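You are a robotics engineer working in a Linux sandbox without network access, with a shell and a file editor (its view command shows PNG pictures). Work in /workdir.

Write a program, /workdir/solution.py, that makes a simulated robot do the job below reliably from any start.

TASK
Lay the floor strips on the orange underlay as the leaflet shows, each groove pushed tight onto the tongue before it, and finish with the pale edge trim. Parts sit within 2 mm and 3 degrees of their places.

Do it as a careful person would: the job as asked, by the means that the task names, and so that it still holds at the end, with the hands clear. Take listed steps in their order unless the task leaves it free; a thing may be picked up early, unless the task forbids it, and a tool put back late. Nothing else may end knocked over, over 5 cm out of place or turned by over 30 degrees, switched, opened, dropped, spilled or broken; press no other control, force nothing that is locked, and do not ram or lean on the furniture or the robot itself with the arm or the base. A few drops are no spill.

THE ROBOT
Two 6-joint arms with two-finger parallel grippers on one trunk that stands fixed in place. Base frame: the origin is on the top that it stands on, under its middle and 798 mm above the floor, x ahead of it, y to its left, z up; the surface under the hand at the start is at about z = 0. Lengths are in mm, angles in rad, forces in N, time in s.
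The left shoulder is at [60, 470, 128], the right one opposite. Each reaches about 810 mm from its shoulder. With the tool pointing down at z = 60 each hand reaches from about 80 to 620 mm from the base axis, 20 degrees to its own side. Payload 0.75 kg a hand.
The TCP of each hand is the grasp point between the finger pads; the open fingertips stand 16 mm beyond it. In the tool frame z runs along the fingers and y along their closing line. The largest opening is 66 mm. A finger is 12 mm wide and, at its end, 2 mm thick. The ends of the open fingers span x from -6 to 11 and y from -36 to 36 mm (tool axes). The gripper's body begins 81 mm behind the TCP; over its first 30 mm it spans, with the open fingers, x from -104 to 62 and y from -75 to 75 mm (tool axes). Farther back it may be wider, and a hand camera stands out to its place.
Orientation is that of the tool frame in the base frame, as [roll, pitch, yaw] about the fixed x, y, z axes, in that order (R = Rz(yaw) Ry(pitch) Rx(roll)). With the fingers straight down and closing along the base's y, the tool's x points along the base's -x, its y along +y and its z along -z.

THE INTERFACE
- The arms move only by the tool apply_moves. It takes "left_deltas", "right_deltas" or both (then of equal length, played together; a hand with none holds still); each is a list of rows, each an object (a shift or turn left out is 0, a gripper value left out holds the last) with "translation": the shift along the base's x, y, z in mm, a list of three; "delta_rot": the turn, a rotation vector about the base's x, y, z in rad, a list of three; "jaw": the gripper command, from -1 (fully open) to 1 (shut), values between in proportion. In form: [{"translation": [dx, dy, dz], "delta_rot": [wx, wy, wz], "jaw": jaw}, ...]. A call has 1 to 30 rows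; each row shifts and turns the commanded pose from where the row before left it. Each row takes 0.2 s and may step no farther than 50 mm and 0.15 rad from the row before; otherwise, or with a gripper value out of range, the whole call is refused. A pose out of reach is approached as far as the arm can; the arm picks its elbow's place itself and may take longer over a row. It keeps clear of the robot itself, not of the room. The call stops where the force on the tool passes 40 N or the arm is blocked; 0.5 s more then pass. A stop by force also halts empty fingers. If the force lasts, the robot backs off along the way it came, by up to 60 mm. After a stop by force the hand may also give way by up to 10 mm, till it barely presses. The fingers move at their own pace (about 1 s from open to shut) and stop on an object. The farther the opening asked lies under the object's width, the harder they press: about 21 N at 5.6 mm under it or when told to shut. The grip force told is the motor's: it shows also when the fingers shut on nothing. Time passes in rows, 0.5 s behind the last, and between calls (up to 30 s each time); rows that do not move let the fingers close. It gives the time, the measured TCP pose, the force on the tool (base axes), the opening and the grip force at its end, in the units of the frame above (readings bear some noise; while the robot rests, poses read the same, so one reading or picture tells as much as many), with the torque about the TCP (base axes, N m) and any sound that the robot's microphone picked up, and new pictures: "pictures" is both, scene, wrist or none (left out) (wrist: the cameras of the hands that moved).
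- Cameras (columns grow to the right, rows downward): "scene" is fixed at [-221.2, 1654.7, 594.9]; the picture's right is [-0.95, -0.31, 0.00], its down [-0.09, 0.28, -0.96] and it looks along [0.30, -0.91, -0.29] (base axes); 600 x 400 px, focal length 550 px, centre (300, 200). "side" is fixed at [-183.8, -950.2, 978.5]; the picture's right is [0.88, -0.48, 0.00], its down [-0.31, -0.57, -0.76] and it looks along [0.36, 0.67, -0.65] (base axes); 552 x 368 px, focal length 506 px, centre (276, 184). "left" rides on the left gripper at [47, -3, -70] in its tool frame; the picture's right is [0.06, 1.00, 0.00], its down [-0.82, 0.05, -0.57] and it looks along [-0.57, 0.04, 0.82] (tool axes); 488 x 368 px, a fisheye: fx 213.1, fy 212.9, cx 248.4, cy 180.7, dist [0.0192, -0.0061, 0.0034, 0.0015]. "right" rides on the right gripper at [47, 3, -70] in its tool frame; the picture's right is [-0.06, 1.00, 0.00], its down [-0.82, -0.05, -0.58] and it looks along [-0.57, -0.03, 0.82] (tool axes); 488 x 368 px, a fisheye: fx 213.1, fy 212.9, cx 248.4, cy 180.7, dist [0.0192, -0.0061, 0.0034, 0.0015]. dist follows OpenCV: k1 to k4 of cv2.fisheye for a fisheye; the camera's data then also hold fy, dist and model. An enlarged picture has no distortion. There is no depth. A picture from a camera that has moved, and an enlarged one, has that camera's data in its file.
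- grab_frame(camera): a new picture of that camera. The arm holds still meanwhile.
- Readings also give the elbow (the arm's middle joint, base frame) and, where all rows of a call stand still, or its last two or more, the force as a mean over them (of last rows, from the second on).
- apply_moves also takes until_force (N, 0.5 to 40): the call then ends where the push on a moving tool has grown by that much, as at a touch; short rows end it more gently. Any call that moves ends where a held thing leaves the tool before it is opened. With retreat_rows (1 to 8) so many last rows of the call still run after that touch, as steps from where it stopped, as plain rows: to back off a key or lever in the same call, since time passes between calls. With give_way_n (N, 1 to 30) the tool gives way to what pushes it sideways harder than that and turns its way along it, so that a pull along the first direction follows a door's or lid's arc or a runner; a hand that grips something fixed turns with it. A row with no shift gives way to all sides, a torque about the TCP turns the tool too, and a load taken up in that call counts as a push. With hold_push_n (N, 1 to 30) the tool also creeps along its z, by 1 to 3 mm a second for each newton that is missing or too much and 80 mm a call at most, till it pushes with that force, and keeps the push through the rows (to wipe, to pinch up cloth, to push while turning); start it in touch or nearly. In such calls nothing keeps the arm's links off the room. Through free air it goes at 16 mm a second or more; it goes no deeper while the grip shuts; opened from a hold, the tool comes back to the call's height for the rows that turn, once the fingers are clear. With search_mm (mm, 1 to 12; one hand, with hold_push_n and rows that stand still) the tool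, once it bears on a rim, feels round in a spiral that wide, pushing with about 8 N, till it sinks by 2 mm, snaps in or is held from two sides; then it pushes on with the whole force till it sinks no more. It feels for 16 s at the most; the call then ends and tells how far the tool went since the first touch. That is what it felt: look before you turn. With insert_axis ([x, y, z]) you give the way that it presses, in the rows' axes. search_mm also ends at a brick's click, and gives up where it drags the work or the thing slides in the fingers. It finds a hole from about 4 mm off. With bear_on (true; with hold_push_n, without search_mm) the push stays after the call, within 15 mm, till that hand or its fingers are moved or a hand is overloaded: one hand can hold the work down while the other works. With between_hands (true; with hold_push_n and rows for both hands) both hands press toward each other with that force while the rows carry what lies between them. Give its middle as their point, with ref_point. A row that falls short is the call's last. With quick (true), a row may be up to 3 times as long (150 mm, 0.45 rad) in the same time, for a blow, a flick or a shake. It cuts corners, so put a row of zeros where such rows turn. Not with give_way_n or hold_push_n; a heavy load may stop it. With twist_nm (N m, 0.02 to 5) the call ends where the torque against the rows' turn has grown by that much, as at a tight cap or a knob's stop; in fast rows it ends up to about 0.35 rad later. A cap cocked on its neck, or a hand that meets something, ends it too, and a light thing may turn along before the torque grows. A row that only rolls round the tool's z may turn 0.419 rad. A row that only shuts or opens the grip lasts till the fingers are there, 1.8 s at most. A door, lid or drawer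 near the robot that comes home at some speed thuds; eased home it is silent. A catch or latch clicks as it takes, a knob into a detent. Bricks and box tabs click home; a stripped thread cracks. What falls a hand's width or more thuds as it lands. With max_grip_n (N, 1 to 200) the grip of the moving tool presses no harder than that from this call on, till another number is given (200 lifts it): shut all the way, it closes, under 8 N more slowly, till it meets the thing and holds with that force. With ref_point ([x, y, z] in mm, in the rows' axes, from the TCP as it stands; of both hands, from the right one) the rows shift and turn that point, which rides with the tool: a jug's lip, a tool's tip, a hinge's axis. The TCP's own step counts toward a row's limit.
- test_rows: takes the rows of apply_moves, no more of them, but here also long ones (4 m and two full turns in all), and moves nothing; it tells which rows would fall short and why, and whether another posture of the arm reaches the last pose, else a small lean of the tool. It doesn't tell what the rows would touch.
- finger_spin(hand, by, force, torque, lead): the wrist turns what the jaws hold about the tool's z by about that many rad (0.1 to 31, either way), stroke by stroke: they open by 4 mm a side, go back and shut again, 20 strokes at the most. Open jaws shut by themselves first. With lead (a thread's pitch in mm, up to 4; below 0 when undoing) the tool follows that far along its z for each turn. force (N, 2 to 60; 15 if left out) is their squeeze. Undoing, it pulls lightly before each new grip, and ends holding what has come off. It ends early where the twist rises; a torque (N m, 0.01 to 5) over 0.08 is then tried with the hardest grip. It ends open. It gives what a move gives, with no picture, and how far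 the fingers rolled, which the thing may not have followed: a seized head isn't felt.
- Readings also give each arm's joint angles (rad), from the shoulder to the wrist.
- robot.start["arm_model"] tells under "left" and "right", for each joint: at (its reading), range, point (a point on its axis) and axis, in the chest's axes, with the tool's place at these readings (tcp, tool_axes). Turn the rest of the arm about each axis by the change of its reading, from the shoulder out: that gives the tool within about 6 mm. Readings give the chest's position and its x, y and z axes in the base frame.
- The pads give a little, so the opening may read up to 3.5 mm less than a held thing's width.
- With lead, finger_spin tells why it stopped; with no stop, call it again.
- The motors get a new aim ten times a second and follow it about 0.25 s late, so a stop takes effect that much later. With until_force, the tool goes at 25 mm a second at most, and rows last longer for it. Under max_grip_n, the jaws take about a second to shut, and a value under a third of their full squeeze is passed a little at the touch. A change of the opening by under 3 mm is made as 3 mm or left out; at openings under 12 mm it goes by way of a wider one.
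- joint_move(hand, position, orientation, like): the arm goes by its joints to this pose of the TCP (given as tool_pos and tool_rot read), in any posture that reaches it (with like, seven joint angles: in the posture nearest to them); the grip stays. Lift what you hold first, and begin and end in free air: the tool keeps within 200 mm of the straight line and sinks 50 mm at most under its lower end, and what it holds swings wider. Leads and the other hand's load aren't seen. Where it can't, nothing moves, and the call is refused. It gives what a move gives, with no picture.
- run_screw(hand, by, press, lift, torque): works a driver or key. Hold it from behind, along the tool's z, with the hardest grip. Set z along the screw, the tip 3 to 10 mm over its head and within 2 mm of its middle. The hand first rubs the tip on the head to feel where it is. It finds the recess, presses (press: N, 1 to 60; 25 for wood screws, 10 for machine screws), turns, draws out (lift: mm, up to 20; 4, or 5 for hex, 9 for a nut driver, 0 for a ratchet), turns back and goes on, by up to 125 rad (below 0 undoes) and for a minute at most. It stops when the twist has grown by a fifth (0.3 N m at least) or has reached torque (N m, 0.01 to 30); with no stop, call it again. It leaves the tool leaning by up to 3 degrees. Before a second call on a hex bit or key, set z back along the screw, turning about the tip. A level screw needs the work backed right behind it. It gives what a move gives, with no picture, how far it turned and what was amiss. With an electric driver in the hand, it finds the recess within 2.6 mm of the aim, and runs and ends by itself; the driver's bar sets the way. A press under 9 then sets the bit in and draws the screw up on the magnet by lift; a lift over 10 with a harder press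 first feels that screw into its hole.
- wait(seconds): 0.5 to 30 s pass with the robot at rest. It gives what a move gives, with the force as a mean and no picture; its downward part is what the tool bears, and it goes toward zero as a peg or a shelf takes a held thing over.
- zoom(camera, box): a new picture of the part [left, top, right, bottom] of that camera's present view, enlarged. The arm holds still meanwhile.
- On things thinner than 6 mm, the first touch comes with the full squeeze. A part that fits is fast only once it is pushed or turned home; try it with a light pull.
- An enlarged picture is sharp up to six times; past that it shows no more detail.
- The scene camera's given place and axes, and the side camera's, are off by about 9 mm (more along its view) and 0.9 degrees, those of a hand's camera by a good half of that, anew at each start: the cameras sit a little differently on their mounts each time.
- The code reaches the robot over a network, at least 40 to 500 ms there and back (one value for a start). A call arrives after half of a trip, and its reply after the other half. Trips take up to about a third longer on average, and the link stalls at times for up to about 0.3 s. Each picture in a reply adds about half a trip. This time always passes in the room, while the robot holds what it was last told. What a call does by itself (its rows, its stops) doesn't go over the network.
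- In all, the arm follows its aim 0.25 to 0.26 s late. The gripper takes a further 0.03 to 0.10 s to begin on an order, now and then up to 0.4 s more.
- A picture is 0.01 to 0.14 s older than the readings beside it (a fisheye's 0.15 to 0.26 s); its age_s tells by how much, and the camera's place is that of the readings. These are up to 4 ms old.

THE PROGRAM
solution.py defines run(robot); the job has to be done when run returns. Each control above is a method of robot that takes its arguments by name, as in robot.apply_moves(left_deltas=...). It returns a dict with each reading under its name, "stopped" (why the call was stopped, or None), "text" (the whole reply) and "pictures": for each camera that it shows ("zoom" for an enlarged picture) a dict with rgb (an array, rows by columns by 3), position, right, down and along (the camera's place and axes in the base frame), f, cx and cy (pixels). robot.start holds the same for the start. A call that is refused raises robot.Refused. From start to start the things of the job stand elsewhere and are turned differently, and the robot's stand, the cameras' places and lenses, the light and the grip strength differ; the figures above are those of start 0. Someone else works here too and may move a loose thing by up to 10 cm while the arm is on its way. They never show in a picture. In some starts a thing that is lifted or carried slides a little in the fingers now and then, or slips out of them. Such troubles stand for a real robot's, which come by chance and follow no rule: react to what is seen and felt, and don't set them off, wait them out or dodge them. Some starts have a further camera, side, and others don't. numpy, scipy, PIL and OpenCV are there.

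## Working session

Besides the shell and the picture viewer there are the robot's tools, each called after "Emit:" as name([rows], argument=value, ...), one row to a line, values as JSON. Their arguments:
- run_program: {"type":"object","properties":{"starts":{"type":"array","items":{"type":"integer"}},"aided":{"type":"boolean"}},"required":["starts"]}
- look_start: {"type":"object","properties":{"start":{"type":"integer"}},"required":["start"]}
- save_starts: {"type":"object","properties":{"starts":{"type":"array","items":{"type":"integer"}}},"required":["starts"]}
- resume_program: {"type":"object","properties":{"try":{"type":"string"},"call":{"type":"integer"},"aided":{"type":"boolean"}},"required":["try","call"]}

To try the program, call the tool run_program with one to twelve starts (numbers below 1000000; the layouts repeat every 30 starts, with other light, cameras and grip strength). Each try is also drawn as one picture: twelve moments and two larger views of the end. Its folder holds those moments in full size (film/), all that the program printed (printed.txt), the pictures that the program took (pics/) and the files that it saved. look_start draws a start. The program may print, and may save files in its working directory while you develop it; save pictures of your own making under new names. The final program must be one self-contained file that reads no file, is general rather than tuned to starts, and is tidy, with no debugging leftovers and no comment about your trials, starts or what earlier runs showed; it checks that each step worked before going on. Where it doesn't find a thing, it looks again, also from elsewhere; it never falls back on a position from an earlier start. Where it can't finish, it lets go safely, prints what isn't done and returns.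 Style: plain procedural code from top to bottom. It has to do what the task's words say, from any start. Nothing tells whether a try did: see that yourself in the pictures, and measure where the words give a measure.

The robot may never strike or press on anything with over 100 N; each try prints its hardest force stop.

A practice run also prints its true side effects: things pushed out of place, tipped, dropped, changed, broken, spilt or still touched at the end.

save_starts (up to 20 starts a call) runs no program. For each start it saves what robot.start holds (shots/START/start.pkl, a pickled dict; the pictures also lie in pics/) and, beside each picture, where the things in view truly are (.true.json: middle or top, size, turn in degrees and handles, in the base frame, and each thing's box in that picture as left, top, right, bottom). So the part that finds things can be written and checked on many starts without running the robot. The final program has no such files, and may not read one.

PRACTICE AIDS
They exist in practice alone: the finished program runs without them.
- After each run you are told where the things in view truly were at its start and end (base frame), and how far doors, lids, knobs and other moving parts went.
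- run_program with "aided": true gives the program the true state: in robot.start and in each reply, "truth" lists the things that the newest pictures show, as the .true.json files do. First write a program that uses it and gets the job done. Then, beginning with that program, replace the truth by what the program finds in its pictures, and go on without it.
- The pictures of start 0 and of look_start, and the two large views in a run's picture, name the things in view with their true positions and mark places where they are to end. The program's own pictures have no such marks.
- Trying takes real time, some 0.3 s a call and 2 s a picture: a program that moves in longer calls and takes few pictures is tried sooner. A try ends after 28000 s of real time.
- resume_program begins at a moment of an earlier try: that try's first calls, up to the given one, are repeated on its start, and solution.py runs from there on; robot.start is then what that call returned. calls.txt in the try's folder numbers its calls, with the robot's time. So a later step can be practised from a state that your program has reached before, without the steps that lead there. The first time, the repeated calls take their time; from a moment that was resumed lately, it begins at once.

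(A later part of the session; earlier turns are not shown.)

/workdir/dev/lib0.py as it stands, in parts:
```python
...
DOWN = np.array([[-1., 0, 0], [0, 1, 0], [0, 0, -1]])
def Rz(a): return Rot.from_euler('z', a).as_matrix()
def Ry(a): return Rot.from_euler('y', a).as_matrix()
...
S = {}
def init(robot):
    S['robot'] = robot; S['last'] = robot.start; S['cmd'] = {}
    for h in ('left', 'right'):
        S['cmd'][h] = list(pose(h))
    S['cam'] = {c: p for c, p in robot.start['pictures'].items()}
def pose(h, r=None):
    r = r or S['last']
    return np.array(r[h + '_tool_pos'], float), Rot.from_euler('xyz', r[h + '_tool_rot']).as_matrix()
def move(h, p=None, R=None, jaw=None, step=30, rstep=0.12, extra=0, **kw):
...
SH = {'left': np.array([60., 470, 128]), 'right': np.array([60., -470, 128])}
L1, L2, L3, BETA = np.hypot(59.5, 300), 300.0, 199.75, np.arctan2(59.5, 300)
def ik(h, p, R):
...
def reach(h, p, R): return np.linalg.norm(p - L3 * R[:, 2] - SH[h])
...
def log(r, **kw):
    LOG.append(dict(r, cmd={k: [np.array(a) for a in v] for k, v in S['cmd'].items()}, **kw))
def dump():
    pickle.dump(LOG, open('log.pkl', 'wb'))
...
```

Emit:
run_program(starts=[2,3,6])

```text
start 2: the program ran to its end; ended at 65 s after 61 calls; force stops 0; side effects: none; picture: runs/007_start2/film.png
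truly, at the start (base frame, mm): sample bay middle [351.0, -30.0, 36.0], turned -90.0 degrees; long floor strip middle [290.0, -243.0, 17.0], turned -92.0 degrees; long floor strip middle [290.0, -323.0, 17.0], turned -89.0 degrees; short floor strip middle [326.0, 257.0, 17.0], turned 56.0 degrees; long floor strip middle [279.0, -462.0, 16.0], turned 5.0 degrees; short floor strip middle [470.0, 248.0, 17.0], turned -70.0 degrees; long floor strip middle [460.0, -243.0, 17.0], turned -89.0 degrees; long floor strip middle [460.0, -323.0, 17.0], turned -92.0 degrees; short floor strip middle [446.0, 424.0, 13.0], turned 105.0 degrees; long floor strip middle [528.0, -472.0, 14.0], turned -97.0 degrees; short floor strip middle [285.0, 391.0, 17.0], turned -38.0 degrees; pale edge trim middle [365.0, 175.0, 17.0], turned -90.0 degrees; grey work board middle [495.0, -30.0, 5.0], turned -90.0 degrees; leaflet middle [684.0, -30.0, 142.0], turned -90.0 degrees
truly, at the end (base frame, mm): sample bay middle [351.0, -30.0, 36.0], turned -90.0 degrees; long floor strip middle [290.0, -243.0, 17.0], turned -92.0 degrees; long floor strip middle [290.0, -323.0, 17.0], turned -89.0 degrees; short floor strip middle [326.0, 257.0, 17.0], turned 56.0 degrees; long floor strip middle [279.0, -462.0, 16.0], turned 5.0 degrees; short floor strip middle [470.0, 248.0, 17.0], turned -70.0 degrees; long floor strip middle [460.0, -243.0, 17.0], turned -89.0 degrees; long floor strip middle [460.0, -323.0, 17.0], turned -92.0 degrees; short floor strip middle [446.0, 424.0, 13.0], turned 105.0 degrees; long floor strip middle [528.0, -472.0, 14.0], turned -97.0 degrees; short floor strip middle [285.0, 391.0, 17.0], turned -38.0 degrees; pale edge trim middle [365.0, 175.0, 17.0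], turned -90.0 degrees; grey work board middle [495.0, -30.0, 5.0], turned -90.0 degrees; leaflet middle [684.0, -30.0, 142.0], turned -90.0 degrees
op 66.0 0.0
t42.4 r [335.3 -42.   93.9] err [-2.7 -2.  -0.1] [-0.3  0.6  0. ] F [-4.3, -7.4, -1.5] op 66.0 0.1
t43.4 r [336.5 -41.4  93.9] err [-3.5 -1.4 -0.1] [-0.3  0.6  0. ] F [-4.3, -6.2, -1.4] op 66.0 0.1
t44.3 r [338.9 -41.4  94.3] err [-3.1 -1.4  0.3] [-0.3  0.6  0. ] F [-5.0, -6.2, -0.7] op 66.0 0.1
[-2, 0, 0]
t45.3 r [339.1 -41.3  94.2] err [-0.9 -1.3  0.2] [-0.3  0.6  0. ] F [-2.1, -3.4, -0.7] op 66.0 0.0
t46.2 r [338.8 -41.6  93.5] err [ 0.8 -1.6 -0.5] [-0.4  0.6  0. ] F [1.2, 2.2, 1.6] op 66.0 0.1
t47.2 r [336.7 -42.5  90.3] err [ 0.7 -2.5 -3.7] [-0.7  0.8  0. ] F [1.7, 3.6, 1.6] op 66.0 0.0
t48.1 r [335.2 -42.6  88.6] err [ 1.2 -2.6 -5.4] [-0.9  1.   0. ] F [3.7, 4.1, 1.1] op 66.0 0.0
t49.1 r [333.7 -42.   88.4] err [ 1.7 -2.  -5.6] [-0.9  1.   0. ] F [2.4, 3.8, 0.4] op 66.0 0.1
t50.0 r [331.1 -43.4  84.1] err [ 1.1 -3.4 -9.9] [-1.3  1.2  0. ] F [3.8, 5.8, -0.1] op 66.0 0.1
t51.0 r [328.9 -43.3  82.4] err [  0.9  -3.3 -11.6] [-1.5  1.3  0. ] F [4.0, 6.0, 1.0] op 66.0 0.0
t52.0 r [326.5 -43.1  80.7] err [  0.5  -3.1 -13.3] [-1.7  1.4 -0. ] F [3.8, 6.4, 0.3] op 66.0 0.1
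[0, 2, 0]
t52.9 r [325.3 -42.3  80.8] err [ -0.7  -4.3 -13.2] [-1.7  1.4  0. ] F [1.6, 1.6, -0.3] op 66.0 0.2
t53.9 r [325.5 -39.9  83.5] err [ -0.5  -3.9 -10.5] [-1.3  1.2  0. ] F [-1.5, -4.3, -2.5] op 66.0 0.0
t54.8 r [325.3 -37.7  86. ] err [-0.7 -3.7 -8. ] [-1.  1.  0.] F [-3.3, -4.2, -1.8] op 66.0 0.0
t55.8 r [326.6 -35.5  91.2] err [ 0.6 -3.5 -2.8] [-0.5  0.7  0. ] F [-3.2, -6.2, -1.4] op 66.0 0.0
t56.7 r [326.1 -32.6  93.5] err [ 0.1 -2.6 -0.5] [-0.3  0.6  0. ] F [-3.7, -7.7, -1.4] op 66.0 0.3
t57.7 r [326.5 -30.2  93.4] err [ 0.5 -2.2 -0.6] [-0.3  0.6  0. ] F [-4.3, -6.8, -0.5] op 66.0 0.1
[0, -2, 0]
t58.6 r [326.3 -30.1  93.3] err [ 0.3 -0.1 -0.7] [-0.3  0.6  0. ] F [1.0, 1.4, 2.7] op 66.0 0.2
t59.6 r [324.6 -32.3  89.8] err [-1.4 -0.3 -4.2] [-0.9  0.9  0. ] F [2.4, 4.2, 2.3] op 66.0 0.0
t60.5 r [323.7 -34.2  86.3] err [-2.3 -0.2 -7.7] [-1.2  1.1  0. ] F [2.1, 5.6, 1.6] op 66.0 0.0
t61.5 r [323.2 -36.6  82.3] err [ -2.8  -0.6 -11.7] [-1.6  1.3  0. ] F [2.7, 6.2, 0.9] op 66.0 0.1
t62.5 r [323.6 -38.9  79.2] err [ -2.4  -0.9 -14.8] [-1.8  1.5  0. ] F [4.9, 8.4, -0.4] op 66.0 0.0
t63.4 r [323.9 -41.4  76.4] err [ -2.1  -1.4 -17.6] [-2.1  1.7  0. ] F [3.8, 8.4, 0.3] op 66.0 0.0
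t64.4 r [324.6 -43.3  75. ] err [ -1.4  -1.3 -19. ] [-2.2  1.8 -0. ] F [5.7, 9.0, -0.4] op 66.0 0.0
t65.3 r [324.4 -45.3  75.3] err [ -1.6  -1.3 -18.7] [-2.2  1.8 -0. ] F [5.4, 8.5, -0.5] op 66.0 0.1

start 3: the program ran to its end; ended at 62 s after 61 calls; force stops 0; side effects: none; picture: runs/007_start3/film.png
truly, at the start (base frame, mm): sample bay middle [351.0, -80.0, 36.0], turned -90.0 degrees; long floor strip middle [290.0, -293.0, 17.0], turned -92.0 degrees; long floor strip middle [290.0, -373.0, 17.0], turned -89.0 degrees; short floor strip middle [295.0, 207.0, 17.0], turned -92.0 degrees; long floor strip middle [285.0, -470.0, 17.0], turned -116.0 degrees; short floor strip middle [298.0, 315.0, 17.0], turned -113.0 degrees; long floor strip middle [460.0, -293.0, 17.0], turned -89.0 degrees; long floor strip middle [503.0, -367.0, 17.0], turned 85.0 degrees; short floor strip middle [476.0, 205.0, 17.0], turned 122.0 degrees; long floor strip middle [436.0, -482.0, 17.0], turned 180.0 degrees; short floor strip middle [430.0, 313.0, 17.0], turned 151.0 degrees; pale edge trim middle [365.0, 125.0, 17.0], turned -90.0 degrees; grey work board middle [495.0, -80.0, 5.0], turned -90.0 degrees; leaflet middle [684.0, -80.0, 142.0], turned -90.0 degrees
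truly, at the end (base frame, mm): sample bay middle [351.0, -80.0, 36.0], turned -90.0 degrees; long floor strip middle [290.0, -293.0, 17.0], turned -92.0 degrees; long floor strip middle [290.0, -373.0, 17.0], turned -89.0 degrees; short floor strip middle [295.0, 207.0, 17.0], turned -92.0 degrees; long floor strip middle [285.0, -470.0, 17.0], turned -116.0 degrees; short floor strip middle [298.0, 315.0, 17.0], turned -113.0 degrees; long floor strip middle [460.0, -293.0, 17.0], turned -89.0 degrees; long floor strip middle [503.0, -367.0, 17.0], turned 85.0 degrees; short floor strip middle [476.0, 205.0, 17.0], turned 122.0 degrees; long floor strip middle [436.0, -482.0, 17.0], turned 180.0 degrees; short floor strip middle [430.0, 313.0, 17.0], turned 151.0 degrees; pale edge trim middle [365.0, 125.0, 17.0], turned -90.0 degrees; grey work board middle [495.0, -80.0, 5.0], turned -90.0 degrees; leaflet middle [684.0, -80.0, 142.0], turned -90.0 degrees
0.9] op 65.9 0.1
t40.2 r [334.3 -42.4  93.2] err [-3.7 -2.4 -0.8] [-0.2  0.7 -0.1] F [-5.0, -7.2, -1.3] op 65.9 0.0
t41.1 r [337.5 -42.5  93.3] err [-2.5 -2.5 -0.7] [-0.2  0.7 -0.1] F [-4.6, -7.2, -1.6] op 65.9 0.1
t42.0 r [339.1 -43.   93.6] err [-2.9 -3.  -0.4] [-0.2  0.7 -0.1] F [-5.5, -7.6, -2.1] op 65.9 0.1
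[-2, 0, 0]
t42.9 r [339.2 -43.   93.8] err [-0.8 -3.  -0.2] [-0.2  0.7 -0.1] F [-5.0, -6.4, -1.9] op 65.9 0.1
t43.8 r [338.4 -42.6  93.7] err [ 0.4 -2.6 -0.3] [-0.2  0.7  0. ] F [1.2, 1.5, 1.3] op 65.9 0.1
t44.7 r [336.6 -42.5  92.4] err [ 0.6 -2.5 -1.6] [-0.4  0.8  0. ] F [3.1, 2.9, 1.0] op 65.9 0.1
t45.5 r [334.7 -42.7  90.6] err [ 0.7 -2.7 -3.4] [-0.6  1.   0. ] F [2.7, 5.0, 1.7] op 65.9 0.1
t46.5 r [332.8 -42.1  89.9] err [ 0.8 -2.1 -4.1] [-0.7  1.   0. ] F [3.4, 5.1, 1.7] op 65.9 0.0
t47.4 r [331.4 -42.6  87.5] err [ 1.4 -2.6 -6.5] [-0.9  1.1  0. ] F [4.2, 5.1, 1.2] op 65.9 0.0
t48.3 r [328.7 -43.4  84.7] err [ 0.7 -3.4 -9.3] [-1.2  1.3  0. ] F [4.0, 6.4, 0.4] op 65.9 0.0
t49.1 r [325.6 -43.3  82.6] err [ -0.4  -3.3 -11.4] [-1.4  1.5  0. ] F [4.5, 6.4, 1.0] op 65.9 0.0
[0, 2, 0]
t50.0 r [325.1 -42.9  82.6] err [ -0.9  -4.9 -11.4] [-1.4  1.5  0. ] F [0.2, 0.1, -0.5] op 65.9 0.0
t51.0 r [324.4 -41.   83.7] err [ -1.6  -5.  -10.3] [-1.2  1.3  0. ] F [-3.1, -4.1, -2.5] op 65.9 0.2
t51.9 r [324.4 -38.   88.4] err [-1.6 -4.  -5.6] [-0.8  1.1  0. ] F [-3.4, -7.1, -1.9] op 65.9 0.0
t52.8 r [324.7 -35.3  92.7] err [-1.3 -3.3 -1.3] [-0.4  0.8  0. ] F [-4.5, -7.4, -1.4] op 65.9 0.0
t53.7 r [324.6 -33.4  93.3] err [-1.4 -3.4 -0.7] [-0.3  0.8  0.1] F [-4.7, -8.6, -1.9] op 65.9 0.2
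t54.6 r [324.9 -31.8  93. ] err [-1.1 -3.8 -1. ] [-0.3  0.7  0. ] F [-4.8, -8.3, -1.4] op 65.9 0.0
[0, -2, 0]
t55.5 r [324.9 -31.7  93. ] err [-1.1 -1.7 -1. ] [-0.3  0.7  0. ] F [-0.6, -1.8, 0.8] op 65.9 0.0
t56.4 r [324.5 -32.3  92.2] err [-1.5 -0.3 -1.8] [-0.5  0.8  0. ] F [2.2, 5.0, 2.4] op 65.9 0.1
t57.3 r [324.3 -34.7  88.6] err [-1.7 -0.7 -5.4] [-0.8  1.   0. ] F [2.4, 5.0, 2.1] op 65.9 0.0
t58.2 r [324.2 -36.9  85.7] err [-1.8 -0.9 -8.3] [-1.1  1.2  0. ] F [3.7, 5.9, 2.4] op 65.9 0.0
t59.0 r [324.2 -38.7  83.5] err [ -1.8  -0.7 -10.5] [-1.4  1.4  0. ] F [4.5, 7.3, 1.4] op 65.9 0.0
t59.9 r [323.7 -41.3  80.2] err [ -2.3  -1.3 -13.8] [-1.7  1.6  0. ] F [4.6, 7.7, 1.0] op 65.9 0.0
t60.8 r [324.  -44.3  78.8] err [ -2.   -2.3 -15.2] [-1.9  1.7  0. ] F [5.2, 8.3, 0.1] op 65.9 0.0
t61.7 r [323.8 -46.   79.6] err [ -2.2  -2.  -14.4] [-1.9  1.7  0. ] F [3.9, 8.9, 1.0] op 65.9 0.1

start 6: the program ran to its end; ended at 62 s after 61 calls; force stops 0; side effects: none; picture: runs/007_start6/film.png
truly, at the start (base frame, mm): sample bay middle [350.0, -30.0, 36.0], turned -90.0 degrees; long floor strip middle [290.0, -243.0, 17.0], turned -92.0 degrees; long floor strip middle [290.0, -323.0, 17.0], turned -89.0 degrees; short floor strip middle [295.0, 257.0, 17.0], turned -92.0 degrees; long floor strip middle [344.0, -427.0, 17.0], turned 48.0 degrees; short floor strip middle [345.0, 429.0, 12.0], turned -80.0 degrees; long floor strip middle [460.0, -243.0, 17.0], turned -89.0 degrees; long floor strip middle [460.0, -323.0, 17.0], turned -92.0 degrees; short floor strip middle [500.0, 256.0, 17.0], turned 116.0 degrees; long floor strip middle [482.0, -460.0, 17.0], turned 11.0 degrees; short floor strip middle [465.0, 391.0, 17.0], turned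 -161.0 degrees; pale edge trim middle [365.0, 175.0, 17.0], turned -90.0 degrees; grey work board middle [495.0, -30.0, 5.0], turned -90.0 degrees; leaflet middle [684.0, -30.0, 142.0], turned -90.0 degrees
truly, at the end (base frame, mm): sample bay middle [350.0, -30.0, 36.0], turned -90.0 degrees; long floor strip middle [290.0, -243.0, 17.0], turned -92.0 degrees; long floor strip middle [290.0, -323.0, 17.0], turned -89.0 degrees; short floor strip middle [295.0, 257.0, 17.0], turned -92.0 degrees; long floor strip middle [344.0, -427.0, 17.0], turned 48.0 degrees; short floor strip middle [345.0, 429.0, 12.0], turned -80.0 degrees; long floor strip middle [460.0, -243.0, 17.0], turned -89.0 degrees; long floor strip middle [460.0, -323.0, 17.0], turned -92.0 degrees; short floor strip middle [500.0, 256.0, 17.0], turned 116.0 degrees; long floor strip middle [482.0, -460.0, 17.0], turned 11.0 degrees; short floor strip middle [465.0, 391.0, 17.0], turned -161.0 degrees; pale edge trim middle [365.0, 175.0, 17.0], turned -90.0 degrees; grey work board middle [495.0, -30.0, 5.0], turned -90.0 degrees; leaflet middle [684.0, -30.0, 142.0], turned -90.0 degrees
1, -1.2] op 66.0 0.0
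t40.1 r [334.8 -42.6  95.8] err [-3.2 -2.6  1.8] [-0.6  0.9  0.1] F [-5.2, -7.4, -1.5] op 66.0 0.1
t41.0 r [337.3 -41.8  96.7] err [-2.7 -1.8  2.7] [-0.5  0.9  0.1] F [-5.5, -7.3, -2.5] op 66.0 0.1
t41.9 r [338.9 -41.8  96.8] err [-3.1 -1.8  2.8] [-0.5  0.9  0.1] F [-4.8, -7.2, -0.9] op 66.0 0.1
[-2, 0, 0]
t42.8 r [339.2 -41.8  96.8] err [-0.8 -1.8  2.8] [-0.5  0.9  0. ] F [-1.6, -3.1, 1.0] op 66.0 0.2
t43.7 r [338.9 -41.6  96.7] err [ 0.9 -1.6  2.7] [-0.5  0.9  0.1] F [-0.4, -1.2, 1.1] op 66.0 0.0
t44.6 r [337.8 -41.3  95.6] err [ 1.8 -1.3  1.6] [-0.6  1.   0.1] F [2.1, 3.1, 2.6] op 66.0 0.1
t45.5 r [335.7 -41.8  93.1] err [ 1.7 -1.8 -0.9] [-0.9  1.2  0.1] F [4.4, 5.0, 2.2] op 66.0 0.1
t46.4 r [333.1 -42.8  89.8] err [ 1.1 -2.8 -4.2] [-1.3  1.4  0.1] F [3.5, 5.0, 0.7] op 66.0 0.1
t47.3 r [330.5 -42.6  87. ] err [ 0.5 -2.6 -7. ] [-1.5  1.5  0.1] F [4.6, 5.9, 1.5] op 66.0 0.0
t48.2 r [329.2 -42.7  86.1] err [ 1.2 -2.7 -7.9] [-1.6  1.6  0.1] F [4.4, 6.2, 0.8] op 66.0 0.1
t49.1 r [326.9 -42.7  84.3] err [ 0.9 -2.7 -9.7] [-1.8  1.7  0.1] F [4.4, 7.9, 0.1] op 66.0 0.1
[0, 2, 0]
t50.0 r [325.6 -42.1  84. ] err [ -0.4  -4.1 -10. ] [-1.8  1.7  0.1] F [-0.8, -2.2, -2.4] op 66.0 0.1
t50.9 r [326.4 -40.2  86.4] err [ 0.4 -4.2 -7.6] [-1.4  1.5  0.1] F [-2.1, -3.5, -2.3] op 66.0 0.1
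t51.8 r [326.1 -37.5  90.9] err [ 0.1 -3.5 -3.1] [-1.1  1.2  0.1] F [-4.0, -6.6, -2.2] op 66.0 0.0
t52.7 r [325.9 -36.1  92.4] err [-0.1 -4.1 -1.6] [-0.8  1.1  0.1] F [-4.2, -7.0, -2.0] op 66.0 0.1
t53.6 r [326.  -33.7  95.8] err [ 0.  -3.7  1.8] [-0.5  0.9  0.1] F [-3.6, -7.4, -2.0] op 66.0 0.0
t54.5 r [326.  -31.2  95.5] err [ 0.  -3.2  1.5] [-0.5  0.9  0.1] F [-4.5, -8.9, -1.9] op 66.0 0.1
[0, -2, 0]
t55.5 r [325.8 -31.1  95.5] err [-0.2 -1.1  1.5] [-0.5  0.9  0.1] F [1.9, 1.2, 1.6] op 66.0 0.1
t56.4 r [325.2 -31.9  94.1] err [-0.8  0.1  0.1] [-0.7  1.   0.1] F [3.2, 3.5, 1.6] op 66.0 0.2
t57.2 r [323.8 -34.3  90.1] err [-2.2 -0.3 -3.9] [-1.2  1.3  0.1] F [3.9, 5.8, 0.8] op 66.0 0.1
t58.2 r [323.5 -35.9  87. ] err [-2.5  0.1 -7. ] [-1.5  1.5  0.1] F [3.7, 7.3, 1.4] op 66.0 0.1
t59.1 r [323.  -38.   83.9] err [ -3.    0.  -10.1] [-1.8  1.7  0.1] F [5.2, 7.5, 0.9] op 66.0 0.0
t60.0 r [322.9 -41.1  80.1] err [ -3.1  -1.1 -13.9] [-2.2  1.9  0.1] F [4.9, 8.5, 0.2] op 66.0 0.0
t60.9 r [323.4 -43.1  79.8] err [ -2.6  -1.1 -14.2] [-2.2  2.   0.1] F [6.0, 8.3, -0.4] op 66.0 0.1
t61.8 r [323.  -44.2  79.3] err [ -3.   -0.2 -14.7] [-2.2  2.   0.1] F [5.8, 9.9, 0.6] op 66.0 0.0
```

```bash
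cd /workdir; ls -lt --time-style=full-iso runs/*/printed.txt | head -3; d=$(ls -d runs/*start2 | tail -1); cat $d/printed.txt | cut -c1-100
```

```text
-rw-r--r-- 1 agent agent 5942 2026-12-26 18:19:23.311965254 +0000 runs/007_start2/printed.txt
-rw-r--r-- 1 agent agent 5941 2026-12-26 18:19:22.219793063 +0000 runs/007_start3/printed.txt
-rw-r--r-- 1 agent agent 5932 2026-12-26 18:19:19.373407087 +0000 runs/007_start6/printed.txt
t6.0 r [330.2 -43.  150.4] err [ 0.2 -3.   0.4] [-0.3  0.6 -0.4] F [-3.8, -7.3, -2.7] op 66.0 0.1
t7.0 r [330.3 -42.5 150.3] err [ 0.3 -2.5  0.3] [-0.3  0.6 -0.4] F [-4.1, -6.6, -3.0] op 66.0 0.0
t7.9 r [330.2 -42.3 150.7] err [ 0.2 -2.3  0.7] [-0.3  0.6 -0.4] F [-3.8, -6.1, -2.3] op 66.0 0.1
t8.9 r [330.2 -42.2 150.7] err [ 0.2 -2.2  0.7] [-0.3  0.6 -0.4] F [-3.7, -6.8, -1.6] op 66.0 0.1
t9.8 r [330.2 -42.1 150.7] err [ 0.2 -2.1  0.7] [-0.3  0.6 -0.3] F [-4.1, -6.7, -2.3] op 66.0 0.0
t11.0 r [329.1 -42.5 107.6] err [-0.9 -2.5  7.6] [-0.1  0.4 -0.3] F [0.8, 0.6, 2.3] op 66.0 0.1
t11.9 r [329.1 -42.4 106.7] err [-0.9 -2.4  6.7] [-0.2  0.5 -0.3] F [0.9, 0.8, 1.6] op 66.0 0.1
t12.9 r [329.  -42.5 106.3] err [-1.  -2.5  6.3] [-0.2  0.5 -0.3] F [0.5, -0.2, 2.5] op 66.0 0.0
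t13.8 r [328.6 -42.6 106. ] err [-1.4 -2.6  6. ] [-0.2  0.5 -0.3] F [0.1, 0.7, 2.0] op 66.0 0.0
t17.6 r [328.5 -42.9 104.9] err [-1.5 -2.9  4.9] [-0.3  0.6 -0.1] F [-0.9, -0.7, 0.4] op 66.0 0.0
[0, 0, -3]
t18.5 r [328.7 -42.3 102.9] err [-1.3 -2.3  5.9] [-0.1  0.4 -0.1] F [0.2, 1.4, 3.1] op 66.0 0.1
t19.5 r [328.7 -41.9  99.2] err [-1.3 -1.9  5.2] [-0.1  0.4 -0.1] F [-0.1, 1.4, 2.5] op 66.0 0.0
t20.5 r [328.8 -42.1  97.5] err [-1.2 -2.1  6.5] [-0.1  0.4 -0.1] F [1.4, 1.1, 1.6] op 66.0 0.2
t21.4 r [329.  -41.9  94.1] err [-1.  -1.9  6.1] [-0.1  0.4 -0. ] F [-0.3, 0.9, 2.7] op 66.0 0.0
[0, 0, 3]
t22.4 r [328.8 -41.9  92.5] err [-1.2 -1.9  1.5] [-0.2  0.5 -0. ] F [-2.6, -6.0, -0.1] op 66.0 0.2
t23.3 r [328.8 -41.8  94.8] err [-1.2 -1.8  0.8] [-0.3  0.6 -0. ] F [-3.9, -7.3, -1.4] op 66.0 0.2
t24.3 r [328.8 -42.3  96.2] err [-1.2 -2.3 -0.8] [-0.4  0.7 -0. ] F [-4.4, -5.9, -0.7] op 66.0 0.0
t25.2 r [328.8 -41.7  98.1] err [-1.2 -1.7 -1.9] [-0.4  0.7 -0. ] F [-4.6, -7.5, -1.3] op 66.0 0.1
t26.2 r [328.5 -42.6  99. ] err [-1.5 -2.6 -4. ] [-0.7  0.8 -0. ] F [-2.9, -4.8, -1.9] op 66.0 0.1
t27.1 r [328.6 -42.3 101.3] err [-1.4 -2.3 -4.7] [-0.8  0.9 -0.1] F [-3.6, -5.3, -1.7] op 66.0 0.1
t28.1 r [328.8 -42.1 104.2] err [-1.2 -2.1 -4.8] [-0.8  0.9 -0.1] F [-3.5, -6.5, -1.0] op 66.0 0.0
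t29.0 r [328.5 -42.6 104.4] err [-1.5 -2.6 -7.6] [-0.9  1.  -0.1] F [-3.8, -4.4, -2.1] op 66.0 0.1
t30.0 r [328.7 -42.5 107.2] err [-1.3 -2.5 -7.8] [-1.  1. -0.] F [-2.8, -5.6, -2.1] op 66.0 0.1
t30.9 r [328.6 -42.4 109.4] err [-1.4 -2.4 -8.6] [-1.1  1.1 -0.1] F [-2.0, -3.9, -1.8] op 66.0 0.0
[0, 0, -3]
t31.9 r [328.7 -42.3 109.6] err [-1.3 -2.3 -5.4] [-1.   1.  -0.1] F [1.8, 3.0, 1.5] op 66.0 0.1
t32.9 r [329.3 -41.7 108. ] err [-0.7 -1.7 -4. ] [-0.8  0.9 -0.1] F [1.9, 2.6, 1.7] op 66.0 0.0
t33.8 r [329.5 -41.3 107.8] err [-0.5 -1.3 -1.2] [-0.6  0.8 -0.1] F [-0.7, 0.7, 0.7] op 66.0 0.1
t34.8 r [329.7 -41.2 104.9] err [-0.3 -1.2 -1.1] [-0.6  0.7 -0.1] F [1.6, 2.2, 1.8] op 66.0 0.0
t35.7 r [329.9 -40.6 104.4] err [-0.1 -0.6  1.4] [-0.4  0.6 -0. ] F [1.3, 1.8, 2.5] op 66.0 0.1
t36.7 r [329.6 -40.7 102. ] err [-0.4 -0.7  2. ] [-0.4  0.6 -0. ] F [1.1, 1.8, 2.6] op 66.0 0.0
t37.6 r [330.1 -40.1 100.8] err [ 0.1 -0.1  3.8] [-0.2  0.5 -0.1] F [0.4, 1.4, 2.5] op 66.0 0.0
t38.6 r [329.4 -41.   96. ] err [-0.6 -1.   2. ] [-0.3  0.6 -0.1] F [1.2, 1.7, 2.3] op 66.0 0.1
[2, 0, 0]
t39.5 r [329.3 -41.1  95.7] err [-2.7 -1.1  1.7] [-0.3  0.6 -0.1] F [-1.3, -3.2, -0.4] op 66.0 0.0
t40.5 r [330.5 -41.8  94.4] err [-3.5 -1.8  0.4] [-0.4  0.6  0. ] F [-4.3, -7.4, -0.9] op 66.0 0.0
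t41.5 r [332.9 -41.3  94. ] err [-3.1 -1.3  0. ] [-0.3  0.6  0. ] F [-4.5, -7.2, -1.2] op 66.0 0.0
t42.4 r [335.3 -42.   93.9] err [-2.7 -2.  -0.1] [-0.3  0.6  0. ] F [-4.3, -7.4, -1.5] op 66.0 0.1
t43.4 r [336.5 -41.4  93.9] err [-3.5 -1.4 -0.1] [-0.3  0.6  0. ] F [-4.3, -6.2, -1.4] op 66.0 0.1
t44.3 r [338.9 -41.4  94.3] err [-3.1 -1.4  0.3] [-0.3  0.6  0. ] F [-5.0, -6.2, -0.7] op 66.0 0.1
[-2, 0, 0]
t45.3 r [339.1 -41.3  94.2] err [-0.9 -1.3  0.2] [-0.3  0.6  0. ] F [-2.1, -3.4, -0.7] op 66.0 0.0
t46.2 r [338.8 -41.6  93.5] err [ 0.8 -1.6 -0.5] [-0.4  0.6  0. ] F [1.2, 2.2, 1.6] op 66.0 0.1
t47.2 r [336.7 -42.5  90.3] err [ 0.7 -2.5 -3.7] [-0.7  0.8  0. ] F [1.7, 3.6, 1.6] op 66.0 0.0
t48.1 r [335.2 -42.6  88.6] err [ 1.2 -2.6 -5.4] [-0.9  1.   0. ] F [3.7, 4.1, 1.1] op 66.0 0.0
t49.1 r [333.7 -42.   88.4] err [ 1.7 -2.  -5.6] [-0.9  1.   0. ] F [2.4, 3.8, 0.4] op 66.0 0.1
t50.0 r [331.1 -43.4  84.1] err [ 1.1 -3.4 -9.9] [-1.3  1.2  0. ] F [3.8, 5.8, -0.1] op 66.0 0.1
t51.0 r [328.9 -43.3  82.4] err [  0.9  -3.3 -11.6] [-1.5  1.3  0. ] F [4.0, 6.0, 1.0] op 66.0 0.0
t52.0 r [326.5 -43.1  80.7] err [  0.5  -3.1 -13.3] [-1.7  1.4 -0. ] F [3.8, 6.4, 0.3] op 66.0 0.1
[0, 2, 0]
t52.9 r [325.3 -42.3  80.8] err [ -0.7  -4.3 -13.2] [-1.7  1.4  0. ] F [1.6, 1.6, -0.3] op 66.0 0.2
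t53.9 r [325.5 -39.9  83.5] err [ -0.5  -3.9 -10.5] [-1.3  1.2  0. ] F [-1.5, -4.3, -2.5] op 66.0 0.
t54.8 r [325.3 -37.7  86. ] err [-0.7 -3.7 -8. ] [-1.  1.  0.] F [-3.3, -4.2, -1.8] op 66.0 0.0
t55.8 r [326.6 -35.5  91.2] err [ 0.6 -3.5 -2.8] [-0.5  0.7  0. ] F [-3.2, -6.2, -1.4] op 66.0 0.0
t56.7 r [326.1 -32.6  93.5] err [ 0.1 -2.6 -0.5] [-0.3  0.6  0. ] F [-3.7, -7.7, -1.4] op 66.0 0.3
t57.7 r [326.5 -30.2  93.4] err [ 0.5 -2.2 -0.6] [-0.3  0.6  0. ] F [-4.3, -6.8, -0.5] op 66.0 0.1
[0, -2, 0]
t58.6 r [326.3 -30.1  93.3] err [ 0.3 -0.1 -0.7] [-0.3  0.6  0. ] F [1.0, 1.4, 2.7] op 66.0 0.2
t59.6 r [324.6 -32.3  89.8] err [-1.4 -0.3 -4.2] [-0.9  0.9  0. ] F [2.4, 4.2, 2.3] op 66.0 0.0
t60.5 r [323.7 -34.2  86.3] err [-2.3 -0.2 -7.7] [-1.2  1.1  0. ] F [2.1, 5.6, 1.6] op 66.0 0.0
t61.5 r [323.2 -36.6  82.3] err [ -2.8  -0.6 -11.7] [-1.6  1.3  0. ] F [2.7, 6.2, 0.9] op 66.0 0.1
t62.5 r [323.6 -38.9  79.2] err [ -2.4  -0.9 -14.8] [-1.8  1.5  0. ] F [4.9, 8.4, -0.4] op 66.0 0.0
t63.4 r [323.9 -41.4  76.4] err [ -2.1  -1.4 -17.6] [-2.1  1.7  0. ] F [3.8, 8.4, 0.3] op 66.0 0.0
t64.4 r [324.6 -43.3  75. ] err [ -1.4  -1.3 -19. ] [-2.2  1.8 -0. ] F [5.7, 9.0, -0.4] op 66.0 0.0
t65.3 r [324.4 -45.3  75.3] err [ -1.6  -1.3 -18.7] [-2.2  1.8 -0. ] F [5.4, 8.5, -0.5] op 66.0 0.1
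```

```bash
cd /workdir && cat > dev/an1.py <<'EOF'
import sys; sys.path.insert(0,'dev')
from lib0 import *
np.set_printoptions(precision=2,suppress=True,linewidth=200)
L=pickle.load(open('runs/007_start2/log.pkl','rb'))
q0=None
for r in L[5:]:
    h=r['hand'];p,R=r['cmd'][h]
    qc=ik(h,p,R);q=ik(h,*pose(h,r))
    if q0 is None: q0=qc
    print(' '.join('%5d'%x for x in 1000*(qc-q0)[[0,1,2,4]]),' |',' '.join('%5d'%x for x in 1000*(q-q0)[[0,1,2,4]]),' |',' '.join('%4d'%x for x in 1000*(q-qc)))
EOF
python3 dev/an1.py
```

```text
    0     0     0     0  |    -5     1    -4    13  |   -5    1   -4    6   13    0
    0    17   136  -154  |    -3     6   130  -132  |   -3  -11   -6    5   22    0
    0    17   136  -154  |    -3     9   128  -131  |   -3   -8   -8    5   23    0
    0    17   136  -154  |    -3     9   130  -132  |   -3   -8   -6    5   22    0
    0    17   136  -154  |    -2     8   133  -134  |   -2   -9   -3    5   20    0
    0    17   136  -154  |    -3     9   134  -134  |   -3   -8   -2    6   20   -1
    0    19   143  -163  |    -2     9   140  -145  |   -2  -10   -2    4   17    0
    0    22   150  -172  |    -1    13   147  -155  |   -1   -8   -3    4   16    0
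    0    24   156  -180  |    -1    14   151  -160  |   -1   -9   -4    4   20    0
    0    26   162  -189  |    -2    17   157  -169  |   -2   -8   -5    4   19   -2
    0    24   156  -180  |    -2    19   158  -171  |   -2   -4    2    5    9   -2
    0    22   150  -172  |    -2    20   149  -160  |   -2   -1    0    6   11   -3
    0    19   143  -163  |    -3    20   145  -153  |   -3    0    2    7   10   -3
    0    17   136  -154  |    -2    20   138  -146  |   -2    2    1    7    8   -3
    0    16   129  -146  |    -2    20   135  -139  |   -2    4    6    5    6   -2
    0    14   122  -137  |    -2    22   124  -127  |   -2    8    2    5    9   -1
    0    12   115  -128  |    -2    21   116  -117  |   -2    9    0    5   10   -1
    0    10   108  -119  |    -2    21   116  -114  |   -2   10    7    6    4   -2
    0     9   100  -110  |    -2    21   106  -104  |   -2   11    6    5    5   -2
    0     8    93  -101  |    -2    22    97   -93  |   -2   14    4    6    7   -1
    0     9   100  -110  |    -2    21    98   -95  |   -2   11   -2    5   14   -1
    0    10   108  -119  |    -2    22   103  -104  |   -2   11   -5    5   14   -2
    0    12   115  -128  |    -3    21   104  -109  |   -3    8  -11    6   19   -2
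    0    14   122  -137  |    -2    22   112  -119  |   -2    8  -10    3   17   -1
    0    16   129  -146  |    -2    22   114  -125  |   -2    6  -15    5   20   -2
    0    17   136  -154  |    -2    22   122  -133  |   -2    4  -14    5   21   -2
    0    19   143  -163  |    -2    23   124  -140  |   -2    3  -19    5   23   -1
    0    22   150  -172  |    -2    24   139  -153  |   -2    2  -10    5   19   -1
   -3    26   143  -169  |    -2    24   140  -154  |    1   -2   -2    5   14    1
   -6    30   135  -166  |    -4    25   142  -156  |    1   -4    6    5    9    0
   -9    34   128  -163  |    -8    31   133  -155  |    1   -3    5    6    7    0
  -13    38   121  -160  |   -13    34   129  -153  |    0   -4    8    6    6   -1
  -16    43   113  -156  |   -14    38   121  -150  |    1   -4    7    6    6    0
  -19    47   106  -153  |   -18    43   111  -145  |    1   -3    5    6    8    0
  -16    43   113  -156  |   -18    44   110  -145  |   -2    1   -3    6   11   -3
  -13    38   121  -160  |   -18    44   112  -145  |   -4    5   -8    5   14   -6
   -9    34   128  -163  |   -15    44   124  -151  |   -5    9   -3    4   11   -7
   -6    30   135  -166  |   -13    46   126  -150  |   -7   15   -8    6   16   -8
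   -3    26   143  -169  |   -10    45   129  -151  |   -7   18  -13    6   17   -8
    0    22   150  -172  |    -7    44   145  -158  |   -7   22   -5    5   13   -9
    3    17   157  -175  |    -3    44   151  -161  |   -7   26   -5    5   13   -8
    6    13   164  -178  |     0    43   157  -164  |   -6   30   -6    5   13   -6
    8    20   152  -173  |     3    44   157  -163  |   -5   23    4    5    9   -6
   10    27   141  -168  |     5    44   147  -161  |   -5   17    5    5    7   -6
   12    33   130  -163  |     8    44   137  -158  |   -4   11    7    5    5   -6
   14    40   118  -158  |     8    42   124  -153  |   -6    2    5    5    5   -8
   16    47   106  -153  |    11    46   109  -146  |   -5    0    2    6    7   -6
   18    54    94  -148  |    13    55    93  -139  |   -5    1    0    6    8   -7
   16    47   106  -153  |    13    55    94  -140  |   -3    8  -12    6   13   -4
   14    40   118  -158  |    14    56   104  -139  |    0   16  -13    5   19   -1
   12    33   130  -163  |    14    55   117  -145  |    1   22  -12    5   18    0
   10    27   141  -168  |    13    55   131  -151  |    2   28   -9    4   16    1
    8    20   152  -173  |     9    55   143  -157  |    1   34   -9    5   15    0
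    6    13   164  -178  |     6    55   153  -161  |    0   41  -10    5   16   -1
    4     7   175  -182  |     3    53   160  -164  |   -1   46  -14    6   17   -2
    2     1   186  -187  |     1    46   172  -168  |   -1   45  -13    6   18   -2
```

```bash
cd /workdir && cat >> dev/lib0.py <<'EOF'
def fk(h, q):
    R2 = Rz(q[0]) @ Ry(q[1]); R3 = R2 @ Ry(q[2]); R = R3 @ Rz(q[3]) @ Ry(q[4]) @ Rz(q[5])
    return SH[h] + R2 @ [59.5, 0, 300] + R3[:, 2] * 300 + L3 * R[:, 2], R
def rows_to(h, poses):
    rows = []; p0, R0 = S['cmd'][h]
    for p, R in poses:
        rows.append({'translation': (p - p0).tolist(), 'delta_rot': Rot.from_matrix(R @ R0.T).as_rotvec().tolist()}); p0, R0 = p, R
    S['cmd'][h] = [p0, R0]
    return rows
EOF
cat > dev/e4.py <<'EOF'
def run(robot):
    init(robot)
    for h in ('left','right'): S['cmd'][h][1] = DOWN
    log(robot.start, hand=None)
    rng = np.random.default_rng(int(robot.start['left_tool_pos'][1]*10))
    move('left', [300, 250, 200]); move('right', [300, -250, 200])
    for n in range(70):
        tq = {}; steps = 1
        for h, sg in (('left', 1), ('right', -1)):
            q0 = ik(h, *S['cmd'][h])
            while True:
                big = n % 2 == 0
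                q = q0 + rng.choice([-1, 1], 6) * rng.uniform([.03, .08, .05, .04, .04, .04], [.3, .3, .45, .2, .4, 1.2] if big else [.06, .12, .12, .08, .1, .1])
                p, R = fk(h, q)
                if 85 < p[2] < 190 and 200 < p[0] < 470 and 130 < sg * p[1] < 520 and R[2, 2] < -0.93 and reach(h, p, R) < 590 and abs(q[5]) < 2.5 and q[4] < 2.0: break
            tq[h] = q0, q
            p0, R0 = S['cmd'][h]
            steps = max(steps, int(np.linalg.norm(p - p0) / 30) + 1, int(np.linalg.norm(Rot.from_matrix(R @ R0.T).as_rotvec()) / .12) + 1)
        kw = {h + '_deltas': rows_to(h, [fk(h, a + (b - a) * (k + 1) / steps) for k in range(steps)]) for h, (a, b) in tq.items()}
        r = robot.apply_moves(**kw); S['last'] = r
        log(r, tq=tq, steps=steps)
        if r['stopped'] or 'out of reach' in r['text']: print(r['text']); break
        if n % 5 == 0:
            r = robot.wait(seconds=0.5); log(r, tq=tq, steps=0)
    dump()
EOF
cat dev/lib0.py dev/e4.py > solution.py
```

```text
(no output)
```

Emit:
run_program(starts=[2,3,6,7])

```text
start 2: the program ran to its end; ended at 143 s after 86 calls; force stops 0; side effects: none; picture: runs/008_start2/film.png
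truly, at the start (base frame, mm): sample bay middle [351.0, -30.0, 36.0], turned -90.0 degrees; long floor strip middle [290.0, -243.0, 17.0], turned -92.0 degrees; long floor strip middle [290.0, -323.0, 17.0], turned -89.0 degrees; short floor strip middle [326.0, 257.0, 17.0], turned 56.0 degrees; long floor strip middle [279.0, -462.0, 16.0], turned 5.0 degrees; short floor strip middle [470.0, 248.0, 17.0], turned -70.0 degrees; long floor strip middle [460.0, -243.0, 17.0], turned -89.0 degrees; long floor strip middle [460.0, -323.0, 17.0], turned -92.0 degrees; short floor strip middle [446.0, 424.0, 13.0], turned 105.0 degrees; long floor strip middle [528.0, -472.0, 14.0], turned -97.0 degrees; short floor strip middle [285.0, 391.0, 17.0], turned -38.0 degrees; pale edge trim middle [365.0, 175.0, 17.0], turned -90.0 degrees; grey work board middle [495.0, -30.0, 5.0], turned -90.0 degrees; leaflet middle [684.0, -30.0, 142.0], turned -90.0 degrees
truly, at the end (base frame, mm): sample bay middle [351.0, -30.0, 36.0], turned -90.0 degrees; long floor strip middle [290.0, -243.0, 17.0], turned -92.0 degrees; long floor strip middle [267.0, -351.0, 17.0], turned -91.0 degrees; short floor strip middle [326.0, 257.0, 17.0], turned 56.0 degrees; long floor strip middle [279.0, -462.0, 16.0], turned 5.0 degrees; short floor strip middle [470.0, 248.0, 17.0], turned -70.0 degrees; long floor strip middle [460.0, -243.0, 17.0], turned -89.0 degrees; long floor strip middle [460.0, -323.0, 17.0], turned -92.0 degrees; short floor strip middle [446.0, 424.0, 13.0], turned 105.0 degrees; long floor strip middle [528.0, -472.0, 14.0], turned -97.0 degrees; short floor strip middle [285.0, 391.0, 17.0], turned -38.0 degrees; pale edge trim middle [365.0, 175.0, 17.0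], turned -90.0 degrees; grey work board middle [495.0, -30.0, 5.0], turned -90.0 degrees; spirit level middle [680.0, -565.0, 26.0], turned 0.0 degrees

start 3: the program ran to its end; ended at 142 s after 86 calls; force stops 0; side effects: none; picture: runs/008_start3/film.png
truly, at the start (base frame, mm): sample bay middle [351.0, -80.0, 36.0], turned -90.0 degrees; long floor strip middle [290.0, -293.0, 17.0], turned -92.0 degrees; long floor strip middle [290.0, -373.0, 17.0], turned -89.0 degrees; short floor strip middle [295.0, 207.0, 17.0], turned -92.0 degrees; long floor strip middle [285.0, -470.0, 17.0], turned -116.0 degrees; short floor strip middle [298.0, 315.0, 17.0], turned -113.0 degrees; long floor strip middle [460.0, -293.0, 17.0], turned -89.0 degrees; long floor strip middle [503.0, -367.0, 17.0], turned 85.0 degrees; short floor strip middle [476.0, 205.0, 17.0], turned 122.0 degrees; long floor strip middle [436.0, -482.0, 17.0], turned 180.0 degrees; short floor strip middle [430.0, 313.0, 17.0], turned 151.0 degrees; pale edge trim middle [365.0, 125.0, 17.0], turned -90.0 degrees; grey work board middle [495.0, -80.0, 5.0], turned -90.0 degrees; leaflet middle [684.0, -80.0, 142.0], turned -90.0 degrees
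truly, at the end (base frame, mm): sample bay middle [351.0, -80.0, 36.0], turned -90.0 degrees; long floor strip middle [290.0, -293.0, 17.0], turned -92.0 degrees; long floor strip middle [290.0, -373.0, 17.0], turned -89.0 degrees; short floor strip middle [295.0, 207.0, 17.0], turned -92.0 degrees; long floor strip middle [285.0, -470.0, 17.0], turned -116.0 degrees; short floor strip middle [298.0, 315.0, 17.0], turned -113.0 degrees; long floor strip middle [460.0, -293.0, 17.0], turned -89.0 degrees; long floor strip middle [503.0, -367.0, 17.0], turned 85.0 degrees; short floor strip middle [476.0, 205.0, 17.0], turned 122.0 degrees; long floor strip middle [436.0, -482.0, 17.0], turned 180.0 degrees; short floor strip middle [430.0, 313.0, 17.0], turned 151.0 degrees; pale edge trim middle [365.0, 125.0, 17.0], turned -90.0 degrees; grey work board middle [495.0, -80.0, 5.0], turned -90.0 degrees; leaflet middle [684.0, -80.0, 142.0], turned -90.0 degrees

start 6: the program ran to its end; ended at 142 s after 86 calls; force stops 0; side effects: none; picture: runs/008_start6/film.png
truly, at the start (base frame, mm): sample bay middle [350.0, -30.0, 36.0], turned -90.0 degrees; long floor strip middle [290.0, -243.0, 17.0], turned -92.0 degrees; long floor strip middle [290.0, -323.0, 17.0], turned -89.0 degrees; short floor strip middle [295.0, 257.0, 17.0], turned -92.0 degrees; long floor strip middle [344.0, -427.0, 17.0], turned 48.0 degrees; short floor strip middle [345.0, 429.0, 12.0], turned -80.0 degrees; long floor strip middle [460.0, -243.0, 17.0], turned -89.0 degrees; long floor strip middle [460.0, -323.0, 17.0], turned -92.0 degrees; short floor strip middle [500.0, 256.0, 17.0], turned 116.0 degrees; long floor strip middle [482.0,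 -460.0, 17.0], turned 11.0 degrees; short floor strip middle [465.0, 391.0, 17.0], turned -161.0 degrees; pale edge trim middle [365.0, 175.0, 17.0], turned -90.0 degrees; grey work board middle [495.0, -30.0, 5.0], turned -90.0 degrees; leaflet middle [684.0, -30.0, 142.0], turned -90.0 degrees
truly, at the end (base frame, mm): sample bay middle [350.0, -30.0, 36.0], turned -90.0 degrees; long floor strip middle [290.0, -243.0, 17.0], turned -92.0 degrees; long floor strip middle [290.0, -323.0, 17.0], turned -89.0 degrees; short floor strip middle [295.0, 257.0, 17.0], turned -92.0 degrees; long floor strip middle [344.0, -427.0, 17.0], turned 48.0 degrees; short floor strip middle [345.0, 429.0, 12.0], turned -80.0 degrees; long floor strip middle [460.0, -243.0, 17.0], turned -89.0 degrees; long floor strip middle [460.0, -323.0, 17.0], turned -92.0 degrees; short floor strip middle [500.0, 256.0, 17.0], turned 116.0 degrees; long floor strip middle [482.0, -460.0, 17.0], turned 11.0 degrees; short floor strip middle [465.0, 391.0, 17.0], turned -161.0 degrees; pale edge trim middle [365.0, 175.0, 17.0], turned -90.0 degrees; grey work board middle [495.0, -30.0, 5.0], turned -90.0 degrees; leaflet middle [684.0, -30.0, 142.0], turned -90.0 degrees

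start 7: the program ran to its end; ended at 137 s after 86 calls; force stops 0; side effects: none; picture: runs/008_start7/film.png
truly, at the start (base frame, mm): sample bay middle [350.0, -30.0, 36.0], turned -90.0 degrees; long floor strip middle [290.0, -243.0, 17.0], turned -92.0 degrees; long floor strip middle [290.0, -323.0, 17.0], turned -89.0 degrees; short floor strip middle [284.0, 429.0, 13.0], turned -142.0 degrees; long floor strip middle [330.0, -454.0, 17.0], turned 1.0 degrees; short floor strip middle [293.0, 312.0, 17.0], turned -95.0 degrees; long floor strip middle [460.0, -243.0, 17.0], turned -89.0 degrees; long floor strip middle [460.0, -323.0, 17.0], turned -92.0 degrees; short floor strip middle [431.0, 469.0, 8.0], turned -48.0 degrees; long floor strip middle [455.0, -447.0, 17.0], turned -155.0 degrees; short floor strip middle [470.0, 263.0, 17.0], turned 167.0 degrees; pale edge trim middle [281.0, 226.0, 17.0], turned 83.0 degrees; grey work board middle [495.0, -30.0, 5.0], turned -90.0 degrees; leaflet middle [684.0, -30.0, 142.0], turned -90.0 degrees
truly, at the end (base frame, mm): sample bay middle [350.0, -30.0, 36.0], turned -90.0 degrees; long floor strip middle [290.0, -243.0, 17.0], turned -92.0 degrees; long floor strip middle [290.0, -323.0, 17.0], turned -89.0 degrees; short floor strip middle [284.0, 429.0, 13.0], turned -142.0 degrees; long floor strip middle [330.0, -454.0, 17.0], turned 1.0 degrees; short floor strip middle [293.0, 312.0, 17.0], turned -95.0 degrees; long floor strip middle [460.0, -243.0, 17.0], turned -89.0 degrees; long floor strip middle [460.0, -323.0, 17.0], turned -92.0 degrees; short floor strip middle [431.0, 469.0, 8.0], turned -48.0 degrees; long floor strip middle [455.0, -447.0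, 17.0], turned -155.0 degrees; short floor strip middle [470.0, 263.0, 17.0], turned 167.0 degrees; pale edge trim middle [281.0, 226.0, 17.0], turned 83.0 degrees; grey work board middle [495.0, -30.0, 5.0], turned -90.0 degrees
```

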